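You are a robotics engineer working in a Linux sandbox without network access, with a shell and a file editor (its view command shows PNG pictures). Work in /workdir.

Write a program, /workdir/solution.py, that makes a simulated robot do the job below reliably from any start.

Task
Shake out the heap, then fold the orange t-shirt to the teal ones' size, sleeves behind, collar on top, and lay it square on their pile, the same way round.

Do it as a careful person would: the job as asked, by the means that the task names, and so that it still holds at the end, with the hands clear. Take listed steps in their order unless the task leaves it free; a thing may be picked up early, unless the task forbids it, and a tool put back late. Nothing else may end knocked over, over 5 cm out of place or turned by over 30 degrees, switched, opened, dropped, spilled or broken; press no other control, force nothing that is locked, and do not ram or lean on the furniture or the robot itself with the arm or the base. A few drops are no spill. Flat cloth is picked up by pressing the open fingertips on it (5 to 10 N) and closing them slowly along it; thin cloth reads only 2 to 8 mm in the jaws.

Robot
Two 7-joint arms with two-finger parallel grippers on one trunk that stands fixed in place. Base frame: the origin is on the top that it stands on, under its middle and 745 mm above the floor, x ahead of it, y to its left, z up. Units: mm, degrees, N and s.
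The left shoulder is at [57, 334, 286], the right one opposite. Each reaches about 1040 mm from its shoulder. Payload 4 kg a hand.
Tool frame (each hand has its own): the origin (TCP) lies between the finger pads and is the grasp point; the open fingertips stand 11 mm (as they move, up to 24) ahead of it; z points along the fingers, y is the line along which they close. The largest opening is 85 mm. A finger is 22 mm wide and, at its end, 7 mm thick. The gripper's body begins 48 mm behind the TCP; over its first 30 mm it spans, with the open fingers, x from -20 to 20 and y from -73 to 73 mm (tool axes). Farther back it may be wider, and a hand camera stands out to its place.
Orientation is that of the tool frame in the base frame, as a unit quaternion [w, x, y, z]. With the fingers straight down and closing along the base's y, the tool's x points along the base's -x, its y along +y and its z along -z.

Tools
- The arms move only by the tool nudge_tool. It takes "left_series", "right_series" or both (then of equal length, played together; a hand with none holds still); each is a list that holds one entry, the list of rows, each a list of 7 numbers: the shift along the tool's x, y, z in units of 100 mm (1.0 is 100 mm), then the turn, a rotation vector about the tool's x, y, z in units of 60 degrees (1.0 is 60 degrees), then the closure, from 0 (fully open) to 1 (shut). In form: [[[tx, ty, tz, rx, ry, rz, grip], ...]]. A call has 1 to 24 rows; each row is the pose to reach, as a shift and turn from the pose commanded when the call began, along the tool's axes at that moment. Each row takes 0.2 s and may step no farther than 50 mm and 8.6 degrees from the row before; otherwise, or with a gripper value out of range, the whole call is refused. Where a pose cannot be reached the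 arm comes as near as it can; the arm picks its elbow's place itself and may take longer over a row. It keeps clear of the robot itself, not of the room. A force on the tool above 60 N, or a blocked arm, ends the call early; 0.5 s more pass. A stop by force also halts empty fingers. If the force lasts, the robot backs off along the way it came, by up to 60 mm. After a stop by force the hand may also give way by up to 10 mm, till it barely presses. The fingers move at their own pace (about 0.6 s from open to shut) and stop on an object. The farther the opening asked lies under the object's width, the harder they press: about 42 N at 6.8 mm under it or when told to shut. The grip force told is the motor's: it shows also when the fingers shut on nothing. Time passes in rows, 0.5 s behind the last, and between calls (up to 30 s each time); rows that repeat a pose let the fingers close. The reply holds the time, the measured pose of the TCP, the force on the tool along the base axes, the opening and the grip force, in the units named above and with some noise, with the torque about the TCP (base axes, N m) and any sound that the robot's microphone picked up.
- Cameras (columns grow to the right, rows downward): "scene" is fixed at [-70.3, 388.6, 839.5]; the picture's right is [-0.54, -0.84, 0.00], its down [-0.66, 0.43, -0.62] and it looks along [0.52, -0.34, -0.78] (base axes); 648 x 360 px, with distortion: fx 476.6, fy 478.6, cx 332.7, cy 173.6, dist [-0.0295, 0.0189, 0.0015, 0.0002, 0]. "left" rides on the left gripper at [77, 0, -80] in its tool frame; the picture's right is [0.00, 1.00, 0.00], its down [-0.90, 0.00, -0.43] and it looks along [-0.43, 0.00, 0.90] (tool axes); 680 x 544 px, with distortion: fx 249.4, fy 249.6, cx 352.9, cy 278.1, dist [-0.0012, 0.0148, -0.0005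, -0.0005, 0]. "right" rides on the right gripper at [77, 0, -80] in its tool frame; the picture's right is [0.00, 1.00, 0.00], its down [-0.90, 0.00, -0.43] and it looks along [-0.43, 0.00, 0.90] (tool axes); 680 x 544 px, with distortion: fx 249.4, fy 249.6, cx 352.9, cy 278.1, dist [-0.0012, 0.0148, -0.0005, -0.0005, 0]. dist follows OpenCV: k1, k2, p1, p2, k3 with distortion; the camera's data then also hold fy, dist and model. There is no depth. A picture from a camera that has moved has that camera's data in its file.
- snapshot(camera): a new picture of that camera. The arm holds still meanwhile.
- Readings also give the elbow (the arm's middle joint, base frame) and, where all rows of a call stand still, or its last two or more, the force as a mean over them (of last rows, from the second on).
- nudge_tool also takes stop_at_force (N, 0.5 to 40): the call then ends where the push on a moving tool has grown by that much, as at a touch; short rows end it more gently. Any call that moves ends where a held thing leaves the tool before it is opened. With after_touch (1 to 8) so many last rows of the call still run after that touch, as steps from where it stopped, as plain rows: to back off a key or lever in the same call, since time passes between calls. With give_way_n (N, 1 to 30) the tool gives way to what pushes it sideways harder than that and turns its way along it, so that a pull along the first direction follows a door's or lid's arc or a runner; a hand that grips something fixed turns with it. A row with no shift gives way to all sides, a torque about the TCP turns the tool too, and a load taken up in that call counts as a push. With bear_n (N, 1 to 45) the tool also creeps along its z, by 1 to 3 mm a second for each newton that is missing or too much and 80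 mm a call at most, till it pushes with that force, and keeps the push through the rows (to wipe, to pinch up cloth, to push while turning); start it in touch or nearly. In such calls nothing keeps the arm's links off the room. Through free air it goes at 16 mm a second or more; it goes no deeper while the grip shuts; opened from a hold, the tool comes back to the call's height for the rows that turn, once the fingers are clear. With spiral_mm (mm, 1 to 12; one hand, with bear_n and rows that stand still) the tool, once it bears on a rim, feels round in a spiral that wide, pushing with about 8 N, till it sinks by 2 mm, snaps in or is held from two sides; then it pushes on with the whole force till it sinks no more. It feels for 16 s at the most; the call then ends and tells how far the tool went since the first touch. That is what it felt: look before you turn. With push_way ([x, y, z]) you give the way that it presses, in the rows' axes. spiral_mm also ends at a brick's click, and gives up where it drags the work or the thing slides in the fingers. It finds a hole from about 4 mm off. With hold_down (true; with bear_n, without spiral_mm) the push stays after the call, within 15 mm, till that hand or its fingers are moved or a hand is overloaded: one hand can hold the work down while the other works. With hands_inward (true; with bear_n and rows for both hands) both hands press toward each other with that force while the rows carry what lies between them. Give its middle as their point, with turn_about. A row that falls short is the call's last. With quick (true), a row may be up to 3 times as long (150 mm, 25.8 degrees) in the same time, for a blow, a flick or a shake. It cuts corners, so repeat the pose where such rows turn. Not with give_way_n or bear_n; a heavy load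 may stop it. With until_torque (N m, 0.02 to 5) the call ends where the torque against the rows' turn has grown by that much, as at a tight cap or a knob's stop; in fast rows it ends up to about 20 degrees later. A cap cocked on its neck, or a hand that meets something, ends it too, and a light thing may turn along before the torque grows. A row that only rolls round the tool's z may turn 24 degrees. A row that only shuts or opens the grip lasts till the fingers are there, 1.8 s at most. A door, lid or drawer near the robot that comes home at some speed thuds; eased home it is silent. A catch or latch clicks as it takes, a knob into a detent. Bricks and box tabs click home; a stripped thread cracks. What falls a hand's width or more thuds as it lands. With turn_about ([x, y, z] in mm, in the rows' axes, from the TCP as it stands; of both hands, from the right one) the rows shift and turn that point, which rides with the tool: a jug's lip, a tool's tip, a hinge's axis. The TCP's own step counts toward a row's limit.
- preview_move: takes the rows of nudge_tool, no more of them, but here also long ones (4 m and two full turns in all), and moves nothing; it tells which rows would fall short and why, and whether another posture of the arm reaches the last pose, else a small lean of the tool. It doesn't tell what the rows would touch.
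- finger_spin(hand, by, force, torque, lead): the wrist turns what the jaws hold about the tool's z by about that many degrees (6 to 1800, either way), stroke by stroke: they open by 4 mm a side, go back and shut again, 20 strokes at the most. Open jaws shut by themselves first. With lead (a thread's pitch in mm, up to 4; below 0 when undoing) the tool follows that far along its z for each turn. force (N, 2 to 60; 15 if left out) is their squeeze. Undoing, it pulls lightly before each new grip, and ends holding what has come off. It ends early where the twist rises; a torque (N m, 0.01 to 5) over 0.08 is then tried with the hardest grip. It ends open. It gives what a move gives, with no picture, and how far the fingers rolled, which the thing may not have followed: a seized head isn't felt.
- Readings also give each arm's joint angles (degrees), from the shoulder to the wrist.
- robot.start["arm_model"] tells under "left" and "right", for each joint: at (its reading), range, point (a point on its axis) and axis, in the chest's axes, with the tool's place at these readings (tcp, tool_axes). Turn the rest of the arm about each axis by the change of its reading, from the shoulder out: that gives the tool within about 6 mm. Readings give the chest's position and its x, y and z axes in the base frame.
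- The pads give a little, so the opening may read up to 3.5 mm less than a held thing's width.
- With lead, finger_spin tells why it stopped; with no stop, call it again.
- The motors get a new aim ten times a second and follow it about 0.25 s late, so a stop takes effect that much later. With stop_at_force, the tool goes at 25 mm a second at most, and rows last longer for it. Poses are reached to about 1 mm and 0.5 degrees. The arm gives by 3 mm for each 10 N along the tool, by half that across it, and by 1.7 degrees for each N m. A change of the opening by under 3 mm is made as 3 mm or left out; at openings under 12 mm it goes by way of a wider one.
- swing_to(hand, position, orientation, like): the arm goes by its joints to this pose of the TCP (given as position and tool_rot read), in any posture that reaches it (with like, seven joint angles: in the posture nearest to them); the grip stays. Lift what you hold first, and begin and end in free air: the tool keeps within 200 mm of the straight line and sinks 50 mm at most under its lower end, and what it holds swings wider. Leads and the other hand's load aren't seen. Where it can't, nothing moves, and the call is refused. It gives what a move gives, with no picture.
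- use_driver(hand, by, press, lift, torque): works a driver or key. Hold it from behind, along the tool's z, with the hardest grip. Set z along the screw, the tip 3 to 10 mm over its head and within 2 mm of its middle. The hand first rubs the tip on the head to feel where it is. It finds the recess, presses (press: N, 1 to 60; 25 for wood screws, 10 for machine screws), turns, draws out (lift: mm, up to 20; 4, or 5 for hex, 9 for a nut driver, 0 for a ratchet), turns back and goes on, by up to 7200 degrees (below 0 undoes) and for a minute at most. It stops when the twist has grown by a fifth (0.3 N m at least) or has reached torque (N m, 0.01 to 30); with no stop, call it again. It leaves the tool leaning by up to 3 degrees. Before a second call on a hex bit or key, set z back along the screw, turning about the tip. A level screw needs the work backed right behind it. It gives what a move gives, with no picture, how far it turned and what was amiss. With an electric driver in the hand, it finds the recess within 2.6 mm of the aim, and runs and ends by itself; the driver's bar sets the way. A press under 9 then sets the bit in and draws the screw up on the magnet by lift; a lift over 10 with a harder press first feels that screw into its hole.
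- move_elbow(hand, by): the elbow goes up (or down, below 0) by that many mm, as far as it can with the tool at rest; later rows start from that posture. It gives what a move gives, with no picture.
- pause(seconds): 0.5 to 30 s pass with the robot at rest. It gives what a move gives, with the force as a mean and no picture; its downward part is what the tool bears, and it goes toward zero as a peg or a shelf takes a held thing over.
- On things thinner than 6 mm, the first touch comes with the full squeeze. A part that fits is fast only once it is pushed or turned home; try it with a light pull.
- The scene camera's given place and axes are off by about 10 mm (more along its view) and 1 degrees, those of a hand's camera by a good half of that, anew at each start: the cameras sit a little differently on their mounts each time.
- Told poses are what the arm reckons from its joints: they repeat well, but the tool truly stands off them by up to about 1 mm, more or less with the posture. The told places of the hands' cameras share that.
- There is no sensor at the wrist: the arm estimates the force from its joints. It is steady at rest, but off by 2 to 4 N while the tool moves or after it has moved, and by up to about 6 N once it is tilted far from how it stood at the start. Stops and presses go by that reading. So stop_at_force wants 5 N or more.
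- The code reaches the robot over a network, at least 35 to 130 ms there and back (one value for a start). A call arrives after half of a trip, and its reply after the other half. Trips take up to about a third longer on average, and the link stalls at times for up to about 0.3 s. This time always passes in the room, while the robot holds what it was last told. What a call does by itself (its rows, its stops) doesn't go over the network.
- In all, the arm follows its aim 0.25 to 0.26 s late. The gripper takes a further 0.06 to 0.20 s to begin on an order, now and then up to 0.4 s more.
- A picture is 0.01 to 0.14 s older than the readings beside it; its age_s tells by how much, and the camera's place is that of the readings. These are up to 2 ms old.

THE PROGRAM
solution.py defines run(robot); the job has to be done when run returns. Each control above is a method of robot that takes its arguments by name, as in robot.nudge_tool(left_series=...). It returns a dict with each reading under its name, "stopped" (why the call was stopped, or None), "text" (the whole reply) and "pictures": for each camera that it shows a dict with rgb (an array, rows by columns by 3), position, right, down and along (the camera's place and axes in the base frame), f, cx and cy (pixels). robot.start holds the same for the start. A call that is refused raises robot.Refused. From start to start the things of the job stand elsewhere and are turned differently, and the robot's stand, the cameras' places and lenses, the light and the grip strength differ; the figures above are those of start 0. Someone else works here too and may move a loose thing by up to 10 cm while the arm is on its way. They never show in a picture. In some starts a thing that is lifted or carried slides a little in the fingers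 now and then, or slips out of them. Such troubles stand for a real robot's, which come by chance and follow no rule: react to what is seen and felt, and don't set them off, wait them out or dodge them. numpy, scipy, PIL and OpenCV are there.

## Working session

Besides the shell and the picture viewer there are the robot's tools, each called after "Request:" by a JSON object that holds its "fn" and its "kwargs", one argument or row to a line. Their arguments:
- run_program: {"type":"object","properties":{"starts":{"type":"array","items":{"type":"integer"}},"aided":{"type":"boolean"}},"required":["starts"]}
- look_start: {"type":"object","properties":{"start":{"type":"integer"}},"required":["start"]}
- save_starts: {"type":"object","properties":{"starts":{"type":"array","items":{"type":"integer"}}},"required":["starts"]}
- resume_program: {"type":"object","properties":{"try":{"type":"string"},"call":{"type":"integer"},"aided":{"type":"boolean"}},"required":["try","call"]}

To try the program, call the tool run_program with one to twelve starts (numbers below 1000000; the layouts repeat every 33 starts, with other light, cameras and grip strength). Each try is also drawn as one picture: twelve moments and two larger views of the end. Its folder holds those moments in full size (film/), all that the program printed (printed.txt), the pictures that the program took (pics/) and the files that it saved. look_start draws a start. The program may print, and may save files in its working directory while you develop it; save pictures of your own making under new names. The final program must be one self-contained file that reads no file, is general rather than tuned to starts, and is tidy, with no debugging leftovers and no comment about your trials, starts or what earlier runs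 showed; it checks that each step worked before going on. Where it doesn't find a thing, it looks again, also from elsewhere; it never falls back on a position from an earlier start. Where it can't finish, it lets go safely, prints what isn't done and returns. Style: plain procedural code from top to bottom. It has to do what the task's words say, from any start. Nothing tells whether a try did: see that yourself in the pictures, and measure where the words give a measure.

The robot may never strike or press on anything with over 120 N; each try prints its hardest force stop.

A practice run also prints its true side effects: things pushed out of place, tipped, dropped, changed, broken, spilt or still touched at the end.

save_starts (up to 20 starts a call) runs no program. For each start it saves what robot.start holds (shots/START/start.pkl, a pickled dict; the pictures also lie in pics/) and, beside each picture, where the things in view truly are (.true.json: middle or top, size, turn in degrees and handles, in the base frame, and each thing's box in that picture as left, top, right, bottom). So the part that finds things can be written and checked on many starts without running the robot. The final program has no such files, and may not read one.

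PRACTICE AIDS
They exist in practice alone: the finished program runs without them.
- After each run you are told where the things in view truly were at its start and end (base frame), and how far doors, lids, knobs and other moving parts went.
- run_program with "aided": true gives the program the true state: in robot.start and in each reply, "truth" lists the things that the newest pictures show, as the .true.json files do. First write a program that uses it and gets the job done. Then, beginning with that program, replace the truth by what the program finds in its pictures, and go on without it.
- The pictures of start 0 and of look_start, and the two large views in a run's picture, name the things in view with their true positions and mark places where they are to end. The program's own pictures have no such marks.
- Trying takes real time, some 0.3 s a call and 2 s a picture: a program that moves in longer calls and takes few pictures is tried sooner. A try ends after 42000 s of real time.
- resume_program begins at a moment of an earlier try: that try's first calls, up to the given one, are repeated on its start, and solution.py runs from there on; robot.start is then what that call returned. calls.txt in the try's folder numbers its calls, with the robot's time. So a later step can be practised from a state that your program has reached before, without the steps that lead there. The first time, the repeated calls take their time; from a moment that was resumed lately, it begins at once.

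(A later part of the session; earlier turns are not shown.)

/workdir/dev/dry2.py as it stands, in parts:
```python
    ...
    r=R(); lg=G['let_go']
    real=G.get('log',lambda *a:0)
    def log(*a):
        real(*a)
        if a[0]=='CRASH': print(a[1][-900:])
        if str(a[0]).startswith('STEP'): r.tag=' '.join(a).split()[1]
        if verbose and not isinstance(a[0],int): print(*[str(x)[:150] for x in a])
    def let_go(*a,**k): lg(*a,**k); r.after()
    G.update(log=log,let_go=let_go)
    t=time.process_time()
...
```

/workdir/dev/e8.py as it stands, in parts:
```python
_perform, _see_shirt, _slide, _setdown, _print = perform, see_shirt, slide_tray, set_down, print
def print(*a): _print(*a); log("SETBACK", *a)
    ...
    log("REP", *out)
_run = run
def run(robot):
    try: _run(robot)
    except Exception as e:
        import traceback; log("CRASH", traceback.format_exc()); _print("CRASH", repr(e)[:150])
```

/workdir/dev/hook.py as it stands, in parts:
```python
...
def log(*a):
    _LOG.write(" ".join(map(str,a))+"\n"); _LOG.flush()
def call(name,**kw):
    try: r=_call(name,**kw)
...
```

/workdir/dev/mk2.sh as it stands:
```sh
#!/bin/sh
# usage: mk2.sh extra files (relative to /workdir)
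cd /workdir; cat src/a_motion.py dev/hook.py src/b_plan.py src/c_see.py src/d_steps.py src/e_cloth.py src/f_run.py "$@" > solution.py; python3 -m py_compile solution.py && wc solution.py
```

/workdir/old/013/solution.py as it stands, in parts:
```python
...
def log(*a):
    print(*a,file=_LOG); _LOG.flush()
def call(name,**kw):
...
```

```bash
cd /workdir && cat src/d_steps.py
```

```text
# ---------------------------------------------------------------- going, looking, pinching

LEAD = 5


def swing(k, q):
    """Take arm k to a pose by its joints, with the elbow up; tells whether it could."""
    try:
        call("swing_to", hand=HANDS[k], position=behind(q, TIP).tolist(),
             orientation=np.roll(orient(q).as_quat(), 1).tolist(), like=[float(j) for j in arm(k, q)[1]])
    except Setback:
        return False
    S["aim"][k, :6] = measured(k)[:6]
    return True


def travel(pairs):
    """Move the empty hands through free air, and put an arm's posture right where it drifts."""
    for part in np.array_split(np.array(pairs), (len(pairs) + 1) // 2):
        try:
            track(part, 110)
        except Setback:
            pass
        for k, q in enumerate(part[-1]):
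            if np.abs(wrap(reading(k, "joint angles") - arm(k, q)[1])).max() > 25:
                swing(k, q)
    for k in (0, 1, 0):
        if length(measured(k)[:6] - pairs[-1][k, :6]) > 6:
            swing(k, pairs[-1][k])
        S["aim"][k, :6] = measured(k)[:6]


def reachable(pairs):
    try:
        return elbows_clear(pairs) and "short" not in call("preview_move", **series(pairs[:24]))["text"]
    except Setback:
        return False


def approach(path, turns=(0, 180)):
    """Bring the hands over the start of a path; gives the path as they can follow it."""
    path = [[alter(q, (0, 0, 100)) for q in path[0]], *path]
    for margin, rank in ((12, 0), (28, 0), (20, 1), (20, 2)):
        pairs = plan(path, margin, LEAD, turns)[rank % len(turns) ** 2]
        travel(pairs[:LEAD + 1])
        if length(S["aim"] - pairs[LEAD]).max() < 30 and reachable(pairs[LEAD + 1:]):
            return pairs[LEAD + 1:]
    raise Setback("the arms cannot follow the path")


def onward(path):
    """A path as the hands can follow it from where they stand."""
    for margin in (12, 28, 45):
        pairs = plan(path, margin)[0]
        if reachable(pairs):
            return pairs
    raise Setback("the arms cannot follow the path")


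def alone(k, poses):
    """A path for hand k, with the other hand waiting aside."""
    waiting = aside(1 - k, poses)
    return [[q, waiting][::SIDES[k]] for q in poses]


def easiest(choices):
    """Of choices of a hand, its poses and a price, the index of the one that strains the arm least."""
    return np.argmin([price + sum(arm_strain(k, wound(k, np.array(poses)), 25)[1:]).max() for k, poses, price in choices])


def view(centre, way, height):
    """A picture from above a place, with its long side along a way."""
    choices = []
    for k in (0, 1):
        for turn in (90, 270):
            for lean in range(-20, 40, 4):
                q = frame(centre, way + turn)(70 - 0.12 * height, 0, 0, opening=85)
                q[4:6] = lean * unit(heading(SHOULDERS[k, :2] - centre))
                poses = wound(k, alter(q, back=height)[None])
                choices.append((k, poses, lean ** 2 + 0.2 * np.abs(poses[0] - S["aim"][k])[[0, 1, 3]].sum()))
    k, poses, _ = choices[easiest(choices)]
    travel(plan(alone(k, poses), 15, LEAD)[0])
    return snapshot(k)


def survey(height):
    """Pictures all over the table from both hands."""
    views = []
    for x, ys, yaw in ((330, (170, -170), 90), (300, (200, -200), 0), (380, (300, -230), -90)):
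        pair = np.array([[x, y, height, 180 + s * yaw, 0, 0, 85] for s, y in zip(SIDES, ys)], float)
        if not views:
            for k in [k for k in (0, 1) if not swing(k, pair[k])]:
                swing(k, pair[k])
        travel([pair])
        views += [(k, snapshot(k)) for k in (0, 1)]
    return views


def spot(colour, pics):
    """Roughly where a colour lies on the table, or None."""
    plan = grid(np.array([300, 0]), 0, 700, 800, 10)
    votes = sum(seen_at(p, np.float32(p[colour] - 0.4 * p["shown"]), plan, 20) for p in pics)
    found = largest((votes > 0.3) & (past_edges(plan).max(-1) < 0))
    return plan[found].mean(0) if found.any() else None


def look(colour, centre, way, height=390):
    """A picture from above that shows all of the shirts of one colour; searches where they are not as expected."""
    for attempt in range(5):
        if centre is None:
            centre = spot(colour, [pic for _, pic in survey(400 - 30 * attempt)])
        if centre is not None:
            pic = view(centre, way, height)
            if pic[colour].sum() < 1500 or area(outline(pic, pic[colour], 10)) > 220000:
                centre = None
                continue
            edge = local(outline(pic, pic[colour], 10), centre, way)
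            off = (edge.max(0) + edge.min(0)) / 2
            whole = (pic[colour] & ~ndimage.binary_erosion(pic["shown"])).sum() < 30
            if length(off) < (45 if whole else 12):
                return pic
            centre = centre + off @ axes(way)
    raise Setback(f"no {colour} shirt is to be seen")


def follow_pile(pic):
    """Correct the pile's place from a picture in which the orange shirt covers some of it."""
    pile = S["pile"]
    score = np.float32(np.select([pic["orange"], pic["teal"], pic["shown"]], [0, 1, -1], -0.2))
    kept, best = (best_fit(pic, score, pile["edge"], pile["top"], pile["centre"], pile["way"] + turns, reach)
                  for turns, reach in ((np.zeros(1), 0), (np.arange(-24, 25, 2), 120)))
    if best[2] > kept[2] + 0.08:
        pile.update(centre=best[0], way=best[1])
    pile["pic"] = pic


def see_pile():
    pile = S["pile"]
    if pile_distance(S["shirt"]["edge"]).min() < -3 or pile_distance(S["shirt"]["edge"].mean(0)) < 0:
        follow_pile(view(pile["centre"], pile["way"], 330))
    else:
        pic = look("teal", pile["centre"], pile["way"], 330)
        found = find_pile(pic, pile["top"])
        pile.update(centre=found["centre"], way=pile["way"] + wrap(2 * (found["way"] - pile["way"])) / 2, pic=pic)


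def expect(centre, way, height, thickness):
    """Note where the shirt is about to lie, and from what height to look at it."""
    S["shirt"].update(centre=centre, way=way, height=height, thickness=thickness)


def see_shirt():
    """Look at the orange shirt and note its outline."""
    shirt = S["shirt"]
    pic, z = look("orange", shirt["centre"], shirt["way"], shirt["height"]), shirt["thickness"]
    if pile_distance(outline(pic, pic["orange"], z).mean(0)) < 0:
        z += S["pile"]["top"]
        follow_pile(pic)
    edge = outline(pic, pic["orange"], z)
    shirt.update(pic=pic, edge=edge, centre=edge.mean(0), z=z)


def check_unmoved(k, pic, colour, z):
    """Check from close by that the cloth under a hand still lies as in an earlier picture."""
    near, points = snapshot(k), grid(S["aim"][k, :2], 0, 70, 70)
    then, now, *shown = (seen_at(p, np.uint8(p[name]), points, z) > 0 for name in (colour, "shown") for p in (pic, near))
    changed = ndimage.binary_erosion((then != now) & shown[0] & shown[1], iterations=3)
    require(changed.sum() <= 200, f"the {colour} cloth has moved")


def check_held():
    require(all(reading(k, "finger_gap") >= 1 for k in (0, 1)), "a hand holds nothing")


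def touch(k, q):
    """The height at which hand k meets something as it comes down through a pose."""
    pair = S["aim"].copy()
    pair[k] = alter(q, (0, 0, 40))
    track([pair])
    pair[k, 2] = 2
    try:
        track([pair], 5, stop_at_force=7)
    except Setback:
        pass
    return S["aim"][k, 2]


def pinch(opened, shut):
    """Set the open fingertips down and close them slowly; rows that also stir the hand keep their pace."""
    corner = np.outer([8 * abs(orient(q).apply([1, 0, 0])[2]) for q in opened], np.eye(7)[2])
    opened, steps = opened + corner, int(np.ceil(opened[:, 6].min() / 14))
    keys = [[alter(q, back=by) for q in opened] for by in (14, 0, -0.3)]
    for i in range(1, steps + 2):
        pair = opened + min(1, i / steps) * (shut - opened) * [1, 1, 0, 0, 0, 0, 1]
        keys.append([alter(q, orient(q).apply([0.8 * (-1) ** i, 0, 0])) for q in pair])
    track(keys)
    check_held()


def let_go(pairs):
    """Open the fingers where they stand, then draw off through some pairs of poses."""
    track([[alter(q, (0, 0, up), opening=gone[6]) for q, gone in zip(S["aim"], pairs[0])] for up in (1.5, 3)])
    track(pairs)


def slide_tray(centre, way):
    """Take the pile's tray by its rim and slide it over the table to a place."""
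    pile, shirt, choices = S["pile"], S["shirt"], []
    by, turn = centre - pile["centre"], wrap(way - pile["way"])
    stations = (0, 0, 5.5, 24), (0, 0, 5.5, 0), (0.5, 0, 5.5, 0), (1, 0, 5.5, 0), (1, 6, 25, 20), (1, 30, 120, 20)
    for side in (0, 90, 180, 270):
        rim, clear = find_rim(pile["pic"], side)
        for k, yaw in ((0, 90), (0, 270), (1, 90), (1, 270)):
            poses = [frame(pile["centre"] + t * by, pile["way"] + side + t * turn)(rim + out, 0, z, yaw, opening, (18, 0))
                     for t, out, z, opening in stations]
            choices.append((k, poses, 2000 * (clear < 0.25) - 0.3 * by @ unit(pile["way"] + side)))
    k, poses, _ = choices[easiest(choices)]
    pairs = approach(alone(k, poses), (0,))
    check_unmoved(k, pile["pic"], "teal", pile["top"])
    pinch(*pairs[:2])
    track(pairs[2:4], 20)
    if pile_distance(shirt["edge"].mean(0)) < 0:
        shirt["edge"] = centre + local(shirt["edge"], pile["centre"], pile["way"]) @ axes(way)
    pile.update(centre=centre, way=way)
    let_go(pairs[4:])


def move_tray(centre, way):
    """Slide the tray until the pile is seen to stand at a place; tells whether it does."""
    for _ in range(3):
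        try:
            slide_tray(centre, way)
        except Setback as trouble:
            print(f"slide_tray: {trouble}.")
            set_down()
        see_pile()
        if length(centre - S["pile"]["centre"]) < 28:
            return True
    return False


def put_tray_back(centre, way):
    """Slide the tray back to where it stood, unless the shirt is left in its way; tells whether it is there."""
    edge = S["shirt"]["edge"]
    if pile_distance(edge.mean(0)) > 0 and box_distance(edge, centre, way, S["pile"]["half"]).min() < 30:
        return False
    try:
        return move_tray(centre, way)
    except Setback:
        return False


def get_bearings(robot):
    """Survey the table, set the cameras right, and find the pile and the heap."""
    S.clear()
    S.update(robot=robot, now=robot.start, start=robot.start["time"], model=robot.start["arm_model"], mounts=np.zeros((2, 6)))
    S.update(aim=np.array([measured(k) for k in (0, 1)]), table=(90.0 * np.arange(4), np.array([600, 450, 200, 450])), shirt={})
    views = [(k, picture(robot.start["pictures"][HANDS[k]])) for k in (0, 1)] + survey(380)
    S["table"] = find_table([pic for _, pic in views])
    way = S["table"][0][0]
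    above = look("teal", spot("teal", [pic for _, pic in views]), way, 330)
    beside = view(outline(above, above["teal"], 30).mean(0) - 130 * unit(way), way, 330)
    views += [(pic["hand"], pic) for pic in (beside, above)]
    S["mounts"] = calibrate(views)
    pics = [remounted(pic, S["mounts"][k]) for k, pic in views]
    S["table"] = find_table(pics)
    S["pile"] = dict(find_pile(pics[-1], pile_height(pics[-1], pics[:-1])), pic=pics[-1])
    expect(spot("orange", pics), way, 330, 10)
    see_shirt()
```

```bash
cd /workdir && cat src/e_cloth.py src/f_run.py; cat dev/dry2.py
```

```text
# ---------------------------------------------------------------- holding the shirt

def both(at, rows, opening=0):
    """Mirrored pairs of poses, closing along the way, from rows of along, across, z and the wrists' lean along."""
    return [[at(along, s * across, z, 90, opening, (lean, 0)) for s in SIDES] for along, across, z, lean in rows]


def leaving(pair, away):
    """Pairs of poses in which the open hands stroke off from a pair, each by its shift, and rise."""
    return [[alter(q, np.add(by, (0, 0, up)), opening=30) for q, by in zip(pair, away)] for up in (0, 110)]


def shift(way, along, across=0, up=4):
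    return [*((along, across) @ axes(way)), up]


def take(path):
    """Pinch the shirt from the first pair of a path to the second; gives the rest as the hands can follow it."""
    path = np.array(path)
    path[:3, :, 2] += S["pile"]["top"] * (pile_distance(path[1]) < 10)
    pairs = approach(path)
    for k in np.nonzero(pairs[1, :, 6] == 0)[0]:
        check_unmoved(k, S["shirt"]["pic"], "orange", S["shirt"]["z"])
        if pile_distance(pairs[1, k]) < 10:
            pairs[:2, k, 2] = touch(k, pairs[0, k])
    pinch(*pairs[:2])
    return pairs[2:]


def lay(pairs, halt=0):
    """Carry what is pinched along a path, with a halt after so many pairs, and leave it by the last two."""
    if halt:
        track(pairs[:halt])
        check_held()
    track(pairs[halt:-2])
    let_go(pairs[-2:])


def set_down():
    """After a setback: lower what still hangs from the hands onto the free part of the table, let go and rise."""
    holding = [k for k, q in enumerate(S["aim"]) if q[6] == 0 and q[2] > 130 and reading(k, "finger_gap") > 1]
    try:
        if holding:
            half = np.clip(length(S["aim"][0, :2] - S["aim"][1, :2]) / 2, 70, 110)
            hem, way = S["room"]
            at = frame(hem - np.mean([SIDES[k] for k in holding]) * 50 * unit(way + 90), way)
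            track(onward(both(at, [(120, half, S["aim"][:, 2].max(), 0), (260, half, 70, 0)])))
    except Setback as trouble:
        print(f"Could not lower the shirt: {trouble}.")
    try:
        let_go([[alter(q, back=np.clip(150 - q[2], 5, 120), opening=max(q[6], 30)) for q in S["aim"]]])
    except Setback as trouble:
        print(f"Could not draw back: {trouble}.")


def laying_out(half, drop):
    """The path that lays down a shirt which hangs so far from the hands, with its lower edge near the robot."""
    hem, way = spread_room(2 * half, drop)
    near = min(half, 190)
    path = both(frame(hem, way), [(-60, half, drop + 70, 0), (-20, half, drop + 42, 0), (40, half - 5, drop, 0),
                                  (drop - 65, near, 120, 0), (drop, near, 55, 0)])
    expect(hem + (drop / 2 + 25) * unit(way), way, 390, 5)
    return path + leaving(path[-1], [shift(way, 10, s * 12, 10) for s in SIDES])


# ---------------------------------------------------------------- how the shirt lies

def coverage():
    """The shirt's area, counted in folded ones."""
    return area(S["shirt"]["edge"]) / area(S["pile"]["edge"])


def corners(end):
    """The left and right corner at the shirt's far (1) or near (-1) end, and the way square to the line between them."""
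    way = S["shirt"]["way"]
    for _ in range(2):
        found = np.array([extreme(S["shirt"]["edge"], way + s * (90 - 45 * end)) for s in SIDES])
        way += wrap(heading(found[0] - found[1]) - 90 - way)
    return found, way


def far_ends():
    """The two ends of the shirt to shake it by, the left one first: of a spread shirt, its sleeves."""
    edge = S["shirt"]["edge"]
    if coverage() > 1.6:
        return np.array([extreme(edge, S["shirt"]["way"] + s * 75, 12) for s in SIDES])
    way = max(S["table"][0][0] + np.arange(-65, 115), key=lambda a: np.ptp(edge @ unit(a + 90)))
    for _ in range(5):
        way = heading(extreme(edge, way + 90, 22) - extreme(edge, way - 90, 22)) - 90
    return np.array([extreme(edge, way + s * 107, 12) for s in SIDES])


def body(side=0):
    """The hem's middle, the way, the length and the outline of a shirt at full length, judged without the given side."""
    edge = S["shirt"]["edge"]
    half = S["shirt"]["waist"] if side > 0 else S["pile"]["half"][1]
    hem, way, tall, collar = find_axis(edge, S["shirt"]["way"], [-side] if side else SIDES, half)
    require(tall > 3.4 * S["pile"]["half"][0] and collar > 3, "the shirt does not lie at full length")
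    return hem, way, tall, local(edge, hem, way)


def band():
    return find_band(S["shirt"]["edge"], S["shirt"]["way"])


def is_spread():
    hem, _ = corners(-1)
    return coverage() > 1.75 and 2.93 < length(hem[0] - hem[1]) / S["pile"]["half"][1] < 3.9


def is_flat():
    _, _, tall, points = body()
    halves = np.array([side_at(points, [70, 110, 150, 190, tall - 90], s) for s in SIDES])
    S["shirt"]["waist"] = halves[:, :2].mean()
    halves /= S["pile"]["half"][1]
    return coverage() > 3.33 and halves.min() > 1.48 and halves[:, :3].max() < 2.05


def is_side_folded(side):
    _, _, tall, points = body(side)
    off = side_at(points, np.linspace(40, tall - 45, 12), side) - S["pile"]["half"][1]
    return off.max() < 19


def is_folded():
    _, _, tall, halves = band()
    along, across = 2 * S["pile"]["half"]
    widths = halves.sum(0) - across
    return -24 < tall - along < 45 and -24 < widths.min() and widths.max() < 38


def is_on_pile():
    centre, way, tall, halves = band()
    pile = S["pile"]
    points = local(S["shirt"]["edge"], pile["centre"], pile["way"])
    beyond = np.array([points.max(0), -points.min(0)]) - pile["half"] - ROUNDING
    return (is_folded() and np.abs(beyond).max() < 21 and np.abs(beyond.sum(0)).max() < 25
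            and abs(wrap(way - pile["way"])) < 7)


def collar_shows():
    """Whether the front of the collar lies on top, in the middle of the near end."""
    centre, way, _, _ = band()
    collar, _ = find_collar(local(S["shirt"]["edge"], centre, way + 180))
    return abs(collar[1]) < 25 and neckline(S["shirt"]["pic"], centre - collar @ axes(way), way, S["shirt"]["z"]) > 0.045


# ---------------------------------------------------------------- the steps; each may be told to bite deeper

def shake_out(deeper):
    """Lift the shirt by two far ends, draw them apart, shake it, and lay it down with its lower edge near the robot."""
    ends, air = far_ends(), frame(np.array([390, 0]), S["room"][1] / 2)
    way, half = wrap(heading(ends[0] - ends[1]) - 90), length(ends[0] - ends[1]) / 2 - 6 - deeper
    drop = np.clip(-local(S["shirt"]["edge"], ends.mean(0), way)[:, 0].min() - 15, 225, 380)
    heap, widest, z = frame(ends.mean(0), way), 2.38 * S["pile"]["half"][1], max(320, drop + 40)
    path = [[heap(0, s * half, 0, 90, opening, (0, s * 15)) for s in SIDES] for opening in (45, 0)]
    half = min(half + 20, widest - 10)
    pairs = take(path + both(heap, [(0, half, 130, 0)]) + both(air, [(0, half, z + 50, 0), (0, widest, z + 30, 0)]))
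    track(pairs[:2])
    check_held()
    try:
        track(pairs[2:], 10, stop_at_force=6)
        half = widest
    except Setback:
        half = length(S["aim"][0, :2] - S["aim"][1, :2]) / 2 - 12
    check_held()
    low, high = onward(both(air, [(0, half - 4, z, 0), (0, half - 8, min(z + 110, 490), 0)]))
    track([low] + [high, high, low, low] * 3, 140)
    check_held()
    lay(onward(laying_out(half, drop)), 1)


def lay_flat(deeper):
    """Lift the shirt by the corners of its hem and draw it toward the robot onto the table, so that it lies face down."""
    found, way = corners(-1)
    now, half = frame(found.mean(0), way), length(found[0] - found[1]) / 2 - 14
    hem, way = S["room"]
    path = both(now, [(12 + deeper, half, -1, 0)], 45) + both(now, [(12 + deeper, half, -1, 0), (30, half, 70, 0)])
    path += both(frame(hem, way), [(330, half, 400, 0), (480, half, 445, 0), (427, half, 417, 0), (362, half, 373, 0),
                                   (197, half, 190, 0), (60, half, 42, -10), (20, half, 15, -25)])
    pairs = take(path + leaving(path[-1], [shift(way, -25, s * 5) for s in SIDES]))
    expect(hem + 207 * unit(way), way, 390, 5)
    lay(pairs, 3)


def fold_side(deeper, side):
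    """Fold the left (1) or right (-1) side over the back, at the hem and at the sleeve, or where it still sticks out."""
    hem, way, tall, points = body(side)
    at, half = frame(hem, way), S["pile"]["half"][1]
    corner = extreme(points[points[:, 0] < 120], side * 135)
    cuff = extreme(points[points[:, 0] > tall / 2], side * 84, 8)
    places = [(corner[0] + 16, half - 8, 35, 4), (cuff[0], half + 4.5 - 2.5 * side, 55, -4)]
    if side_at(points, [corner[0] + 16, cuff[0]], side).min() < half + 16:
        places = [(np.clip(extreme(points, side * 90, 8)[0], 16, tall - 40), half, 35, 4)]
    paths = []
    for along, crease, stroke, up in places:
        grip = side_at(points, along, side) - 26 - deeper / 2
        radius = max(grip - crease, 8)
        poses = [at(along, side * (grip + 20), -1, opening=40), at(along, side * grip, -1)]
        poses += [at(along, side * (grip - radius * (1 - np.cos(t))), max(0.85 * radius * np.sin(t), 18 - 2 * side),
                     lean=(0, -side * 20 * t / np.pi)) for t in np.radians([35, 75, 120, 180])]
        paths.append(poses + [q for q, in leaving(poses[-1:], [shift(way, 0, -side * stroke, up)])])
    if len(paths) == 2:
        pairs = take(np.swapaxes(paths, 0, 1))
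    else:
        pairs = take(alone(easiest([(k, paths[0], 0) for k in (0, 1)]), paths[0]))
    expect(hem + (tall / 2, -50 * (side > 0)) @ axes(way), way, 340, 7)
    lay(pairs)


def fold_in_half(deeper):
    """Fold the hem over the back toward the collar, to the length of the folded ones."""
    centre, way, tall, halves = band()
    require(tall > 3.4 * S["pile"]["half"][0], "the shirt does not lie at full length")
    at, across = frame(centre, way), (halves[:, 0] - 17) * SIDES
    grips = 15 + deeper - end_at(local(S["shirt"]["edge"], centre, way), across, -1)
    droop = 0.5 * max(past_edges(at(tall / 2, 0, 0)).max(), 0)
    crease = tall / 2 + droop - 2 * S["pile"]["half"][0] - 22
    path = [[at(a, b, 0, 90, opening) for a, b in zip(grips, across)] for opening in (45, 0)]
    for t in np.radians([30, 65, 100, 140, 180]):
        path.append([at(crease - r * np.cos(t), b, max(0.85 * r * np.sin(t), 32), 90, 0, (30 * t / np.pi, 0))
                     for r, b in zip(crease - grips, across)])
    pairs = take(path + leaving(path[-1], [shift(way, 20)] * 2))
    expect(centre + (crease + 125) * unit(way), way, 300, 15)
    lay(pairs)


def lay_on_pile(deeper):
    """Lift the folded shirt by its fold, so that its front faces the robot, and draw it onto the pile, collar first."""
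    centre, way, tall, halves = band()
    see_pile()
    pile, end = S["pile"], S["shirt"]["fold"]
    now, then = frame(centre, way), frame(pile["centre"], way + wrap(pile["way"] - way))
    grip, half = end * (tall / 2 - 13 - deeper), halves[:, 0 if end < 0 else -1].mean() - 20
    top, last = pile["top"] + 7, pile["half"][0] - 24
    clear = top + max(tall, 2 * pile["half"][0]) - 28
    path = both(now, [(grip, half, 3, 0)], 50)
    path += both(now, [(grip, half, 3, 0), (grip - 15 * end, half, 90, 0), (grip - 110 * end, half, clear + 35, 0)])
    path += both(then, [(last - 250, half, clear + 28, 0), (last - 200, half, clear, 0), (last - 135, half, clear - 45, 10),
                        (last - 35, half, top + 48, 25), (last, half, top + 15, 30)])
    pairs = take(path + leaving(path[-1], [shift(pile["way"], 25)] * 2))
    S["shirt"]["fold"] = 1
    expect(pile["centre"], pile["way"], 300, 18)
    lay(pairs, 3)


def straighten(deeper):
    """Undo the fold in half: lift the shirt by its shoulders and lay it face down at full length."""
    found, way = corners(-S["shirt"]["fold"])
    at, half = frame(found.mean(0), way), max(length(found[0] - found[1]) / 2 - 16, 68)
    inward = S["shirt"]["fold"] * (12 + deeper)
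    path = both(at, [(inward, half, 1, 0)], 45) + both(at, [(inward, half, 1, 0), (2 * inward, half, 90, 0), (8 * inward, half, 330, 0)])
    lay(take(path + laying_out(half, 365)), 3)


# ---------------------------------------------------------------- the job

def perform(step, *arguments):
    """Do a step, let go safely if it fails, and look at what came of it."""
    try:
        step(*arguments)
    except Setback as trouble:
        print(f"{step.__name__}: {trouble}.")
        set_down()
    see_shirt()


def holds(check, *arguments):
    try:
        return check(*arguments)
    except Setback:
        return False


def achieve(check, step, tries, *arguments):
    """Repeat a step, biting a little deeper each time, until its check holds; tells whether it does."""
    for attempt in range(tries):
        if not holds(check, *arguments):
            perform(step, 5 * attempt, *arguments)
    return holds(check, *arguments)


def spread_flat():
    perform(shake_out, 0 if coverage() < 1.6 else 6)
    return achieve(is_spread, shake_out, 2) and achieve(is_flat, lay_flat, 2)


def fold_and_stack():
    """Fold the flat shirt and lay it on the pile; gives what is not done, or None."""
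    S["shirt"]["fold"] = 0
    if not all(achieve(is_side_folded, fold_side, 3, side) for side in SIDES):
        return "the shirt's sides are not folded in"
    S["shirt"]["fold"] = -1
    if not achieve(is_folded, fold_in_half, 2):
        return "the shirt is not folded to size"
    for attempt in range(3):
        if is_folded() and not is_on_pile():
            perform(lay_on_pile, 3 * attempt)
    return None if is_on_pile() else "the shirt does not lie square on the pile"


def do_shirt():
    """Take the shirt from heap to pile, going back as far as needed after a mishap; gives what is not done, or None."""
    undone = "the shirt is not spread flat"
    while undone and S["now"]["time"] < S["start"] + PATIENCE:
        S["shirt"]["fold"] = 0
        undone = fold_and_stack() if spread_flat() else "the shirt is not spread flat"
        if undone and S["shirt"]["fold"]:
            perform(straighten, 0)
            undone = fold_and_stack()
    return undone or (None if collar_shows() else "the collar is not seen in the middle on top")


def run(robot):
    home = None
    try:
        get_bearings(robot)
        *S["room"], (centre, way, effort) = flat_room(S["shirt"]["centre"])
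        if effort:
            home = S["pile"]["centre"], S["pile"]["way"]
            move_tray(centre, way)
            S["room"] = flat_room()[:2]
        undone = do_shirt()
    except Setback as trouble:
        undone = trouble
    if undone:
        print(f"Not done: {undone}.")
    if home and not put_tray_back(*home):
        print("Not done: the tray is not back in its place.")
import sys,pickle,json,numpy as np,time,cv2,os,traceback
from scipy.spatial.transform import Rotation as Rot
os.chdir('/tmp'); W='/workdir/'
L=json.load(open(W+'dev/layouts.json')); verbose='-v' in sys.argv
def mir(h): return np.array(h+[(a,-b) for a,b in h[::-1]],float)
FLAT=[(-10,160),(240,160),(235,195),(330,200),(385,132),(425,55),(405,10)]
STRIP=[(-10,86),(406,92),(425,55),(405,10)]
BUND=mir([(110,80),(100,90),(-85,90),(-110,55),(-90,10)])
for st in [int(a) for a in sys.argv[1:] if a[0]!='-']:
    G={}; exec(compile(open(W+'solution.py').read(),'solution.py','exec'),G); S=G['S']; o=L[str(st)]; axes=G['axes']; unit=G['unit']
    things=json.load(open(W+f'shots/{st}/pics/000_scene.true.json'))['things']
    class R:
        class Refused(Exception): pass
        def __init__(s):
            st0=pickle.load(open(W+f'shots/{st}/start.pkl','rb')); s.now={k:v for k,v in st0.items() if k!='pictures'}; s.now['text']=''; s.tag='start'; s.worst={}
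            s.pile=[np.array(o['tray']),o['yaw']-90]; e=np.array(o['ends'])
            s.cloth=e.mean(0)+np.array([(-5,118),(-62,38),(-88,-8),(-38,-72),(0,-118),(85,-112),(110,0),(80,70)])@axes(G['heading'](e[0]-e[1])-90)
            s.now['truth']=[dict(name='orange',centre=o['heap']+[30],own_corners=[[0,0,0]]*2+[p+[0] for p in o['ends']],corners=[[0,0,0]]*4,neck=[0,0,0],top_z=0,lies_open=0),dict(name='folded',centre=o['tray']+[36],yaw=o['yaw']),dict(name='linen',centre=o['tray']+[6])]
            s.start=dict(s.now,pictures={h:s.shot(h) for h in ('left','right')})
        def pose(s,h): return np.array(s.now[h+'_position'],float),Rot.from_quat(np.roll(s.now[h+'_tool_rot'],-1))
        def shot(s,h):
            p,r=s.pose(h); c=p+r.apply([77,0,-80]); A=r.apply([[0,1,0],[-.9026,0,-.4305],[-.4305,0,.9026]])
            u,v=np.meshgrid((np.arange(680)-353)/249.,(np.arange(544)-278)/249.); d=np.stack([u,v,1+0*u],-1).astype(np.float32)@A.astype(np.float32)
            im=np.full((544,680,3),120,np.uint8); f,l=o['front']-10,o['left']-12
            for poly,z,col in ((np.array([(f,l),(f,l-1090),(f-800,l-1090),(f-800,l)])@axes(o['a']),0,(125,95,70)),(s.pile[0]+mir([(145,125),(-145,125)])@axes(s.pile[1]),10,(175,140,105)),(s.pile[0]+BUND@axes(s.pile[1]),36,(50,120,120)),(s.cloth,getattr(s,'z',4),(200,120,45))):
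                m=np.zeros((2000,2000),np.uint8); cv2.fillPoly(m,[np.round(poly+1000).astype(np.int32)],1)
                at=(c[:2]+d[...,:2]*(z-c[2])/np.minimum(d[...,2:],-.01)+1000).astype(np.float32); k=cv2.remap(m,at,None,0)>0
                im[k]=np.array(col)*(1+.06*(np.sin(at[k][:,:1]**2/9000)*np.sin(at[k][:,1:]**2/11000)>0.3))
            return dict(rgb=im,position=c,right=A[0],down=A[1],along=A[2],f=249,cx=353,cy=278)
        def put(s,k,p,r,gap=None):
            h=G['HANDS'][k]; s.now=dict(s.now); s.now[h+'_position']=p; s.now[h+'_tool_rot']=np.roll(r.as_quat(),1)
            if gap is not None: s.now[h+'_finger_gap']=max(gap,3)
            S['now']=s.now; q=G['measured'](k); s.now[h+'_joint angles']=np.array(G['arm'](k,q)[1]); return q
        def nudge_tool(s,**kw):
            lim=3 if kw.get('quick') else 1; P=[s.pose(h) for h in G['HANDS']]; n=len(kw['left_series'][0]); assert n<=24
            for h in G['HANDS']:
                rows=np.vstack([np.zeros(7),kw[h+'_series'][0]]); r=Rot.from_rotvec(rows[:,3:6]*60,degrees=True)
                assert np.linalg.norm(np.diff(rows[:,:3],axis=0),axis=1).max()<=.5*lim and np.degrees((r[:-1].inv()*r[1:]).magnitude()).max()<=8.6*lim,'row too long'
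            for i in range(n):
                q=[]
                for k,h in enumerate(G['HANDS']):
                    w=np.array(kw[h+'_series'][0][i]); q.append(s.put(k,P[k][0]+P[k][1].apply(w[:3]*100),P[k][1]*Rot.from_rotvec(w[3:6]*60,degrees=True),85*(1-w[6])))
                if 'table' in S:
                    a,b=[G['arm_strain'](k,q[k],0) for k in (0,1)]
                    s.worst[s.tag]=np.maximum(s.worst.get(s.tag,0),[a[1],b[1],G['crowding'](a[0],b[0],0),np.hypot(*q[0][4:6]),np.hypot(*q[1][4:6])])
            if '-t' in sys.argv: print(s.tag,n,np.round(q).astype(int).tolist(),np.round(s.worst.get(s.tag,0)).tolist())
            s.now['time']+=.6+.2*n; return s.now
        def swing_to(s,hand,position,orientation,like):
            s.now=dict(s.now); s.now[hand+'_joint angles']=like; s.put(G['HANDS'].index(hand),position,Rot.from_quat(np.roll(orientation,-1))); return s.now
        def pause(s,seconds): return s.now
        def preview_move(s,**kw): return {'text':'ok'}
        def snapshot(s,camera): return dict(s.now,pictures={camera:s.shot(camera) if camera!='scene' else None})
        def after(s):
            t=s.tag; F=lambda p:S['room'][0]+p@axes(S['room'][1]); m=(s.pose('left')[0]+s.pose('right')[0])[:2]/2
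            if t in('start','tray'): s.pile=[S['pile']['centre'],S['pile']['way']]
            if t=='shake': o_,w=G['spread_room'](433,225); s.cloth=o_+mir([(0,158),(200,158),(200,220),(270,220)])@axes(w)
            if t=='flat': s.cloth=F(mir(FLAT)); s.sides=0
            if t in('left','right'): s.sides+=1; s.cloth=F(np.array(STRIP+[(a,-b) for a,b in (FLAT if s.sides==1 else STRIP)[::-1]]))
            if t=='half': s.cloth=F(-BUND+(300,0))
            if t=='pile' or (t=='tray' and getattr(s,'z',0)): s.cloth=s.pile[0]+BUND@axes(s.pile[1]); s.z=55; s.tag='tray'
    r=R(); lg=G['let_go']
    def log(*a):
        if str(a[0]).startswith('STEP'): r.tag=' '.join(a).split()[1]
        if verbose and not isinstance(a[0],int): print(*[str(x)[:150] for x in a])
    def let_go(*a,**k): lg(*a,**k); r.after()
    G.update(log=log,let_go=let_go,keep=lambda p:0)
    t=time.process_time()
    try: G['run'](r)
    except Exception: print(traceback.format_exc()[-900:])
    print(st,'cpu %.0f t %.0f'%(time.process_time()-t,r.now['time']),' '.join(k+str(np.round(v).astype(int).tolist()).replace(' ','') for k,v in r.worst.items()))
```

```bash
cd /workdir && python3 - <<'E'
import re
s=open('dev/hook.py').read()
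s=s.replace('print(*a,file=_LOG); _LOG.flush()','_LOG.write(" ".join(map(str,a))+"\\n"); _LOG.flush()')
open('dev/hook.py','w').write(s)
s=open('dev/e8.py').read()
if '_run' not in s:
    s+='''_run = run
def run(robot):
    try: _run(robot)
    except Exception as e:
        import traceback; log("CRASH", traceback.format_exc()); _print("CRASH", repr(e)[:150])
'''
open('dev/e8.py','w').write(s)
s=open('dev/dry2.py').read()
s=s.replace("    def log(*a):\n","    real=G.get('log',lambda *a:0)\n    def log(*a):\n        real(*a)\n        if a[0]=='CRASH': print(a[1][-900:])\n")
s=s.replace("G.update(log=log,let_go=let_go,keep=lambda p:0)","G.update(log=log,let_go=let_go)")
open('dev/dry2.py','w').write(s)
E
sh dev/mk2.sh dev/e8.py && OMP_NUM_THREADS=1 python3 dev/dry2.py 0 1 -v | cut -c1-200; tail -3 /tmp/log.txt | cut -c1-300; ls /tmp/keep*; rm /tmp/keep*
```

```text
 1330  8542 62810 solution.py
REP heap t 13 cov 0.77 [112.  92.] 35.0 [375. 710. 420. 380.]
STEP tray
REP tray [472. 215.] to [557. 244.]
STEP shake
REP shake t 51 cov 2.43 hem 310 edge -45
STEP flat
REP flat t 70 cov 3.63 tall 432 edge 7 [160.0, 161.0, 159.0, 197.0, 141.0] [160.0, 159.0, 159.0, 198.0, 143.0]
STEP left
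REP left t 83 cov 2.77 tall 430 edge 7 [85.0, 87.0, 89.0, 90.0, 92.0] [161.0, 160.0, 158.0, 196.0, 143.0]
STEP right
REP right t 96 cov 1.94 tall 430 edge 6 [92.0, 93.0, 93.0, 93.0, 93.0] [80.0, 84.0, 86.0, 86.0, 90.0]
STEP half
REP half t 111 cov 0.92 tall 213 [176.0, 175.0, 174.0, 175.0, 176.0]
STEP pile
REP pile t 131 cov 0.98 tall 221 [181.0, 181.0, 181.0, 181.0, 181.0] beyond [[-5.0, -5.0], [-5.0, -6.0]] -0.0 True False
Not done: the collar is not seen in the middle on top.
SETBACK Not done: the collar is not seen in the middle on top.
STEP tray
REP tray [557. 243.] to [472. 215.]
0 cpu 19 t 143 start[0,0,0,8,7] tray[1,0,0,18,20] shake[0,0,0,16,21] flat[0,0,0,24,19] left[1,0,0,25,15] right[0,0,0,26,20] half[0,0,0,23,17] pile[0,0,0,17,16]
REP heap t 13 cov 0.77 [112.  92.] 35.0 [635. 565. 170. 525.]
STEP shake
REP shake t 37 cov 2.42 hem 310 edge -65
STEP flat
REP flat t 55 cov 3.61 tall 431 edge -3 [159.0, 160.0, 159.0, 198.0, 144.0] [160.0, 160.0, 160.0, 198.0, 144.0]
STEP left
REP left t 68 cov 2.76 tall 430 edge -4 [86.0, 86.0, 88.0, 89.0, 91.0] [160.0, 160.0, 160.0, 198.0, 143.0]
STEP right
REP right t 81 cov 1.93 tall 430 edge -3 [92.0, 92.0, 92.0, 91.0, 92.0] [81.0, 83.0, 85.0, 88.0, 91.0]
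STEP half
REP half t 96 cov 0.91 tall 213 [175.0, 175.0, 175.0, 175.0, 175.0]
STEP pile
REP pile t 116 cov 0.98 tall 221 [181.0, 181.0, 181.0, 182.0, 180.0] beyond [[-4.0, -6.0], [-4.0, -6.0]] -0.0 True False
Not done: the collar is not seen in the middle on top.
SETBACK Not done: the collar is not seen in the middle on top.
1 cpu 17 t 116 start[0,0,0,16,7] shake[0,0,0,17,26] flat[0,0,0,28,22] left[0,0,0,15,16] right[0,0,0,19,14] half[0,0,0,16,28] pile[0,0,0,32,17] tray[0,0,0,28,7]
119 snapshot left TRUTH [{"name": "orange", "centre": [367.0, -41.0, 30], "own_corners": [[0, 0, 0], [0, 0, 0], [326.0, 54.0, 0], [374.0, -144.0, 0]], "corners": [[0, 0, 0], [0, 0, 0], [0, 0, 0], [0, 0, 0]], "neck": [0, 0, 0], "top_z": 0, "lies_open": 0}, {"name": "folded", "centre": [353.0, 257.0, 
REP pile t 116 cov 0.98 tall 221 [181.0, 181.0, 181.0, 182.0, 180.0] beyond [[-4.0, -6.0], [-4.0, -6.0]] -0.0 True False
SETBACK Not done: the collar is not seen in the middle on top.
/tmp/keep01.pkl
/tmp/keep02.pkl
/tmp/keep03.pkl
/tmp/keep04.pkl
/tmp/keep05.pkl
/tmp/keep06.pkl
/tmp/keep07.pkl
```

```bash
cd /workdir && mkdir -p old/014 && cp src/*.py dev/e8.py dev/hook.py old/014/ && python3 -m py_compile solution.py && wc solution.py
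```

```text
 1330  8542 62810 solution.py
```

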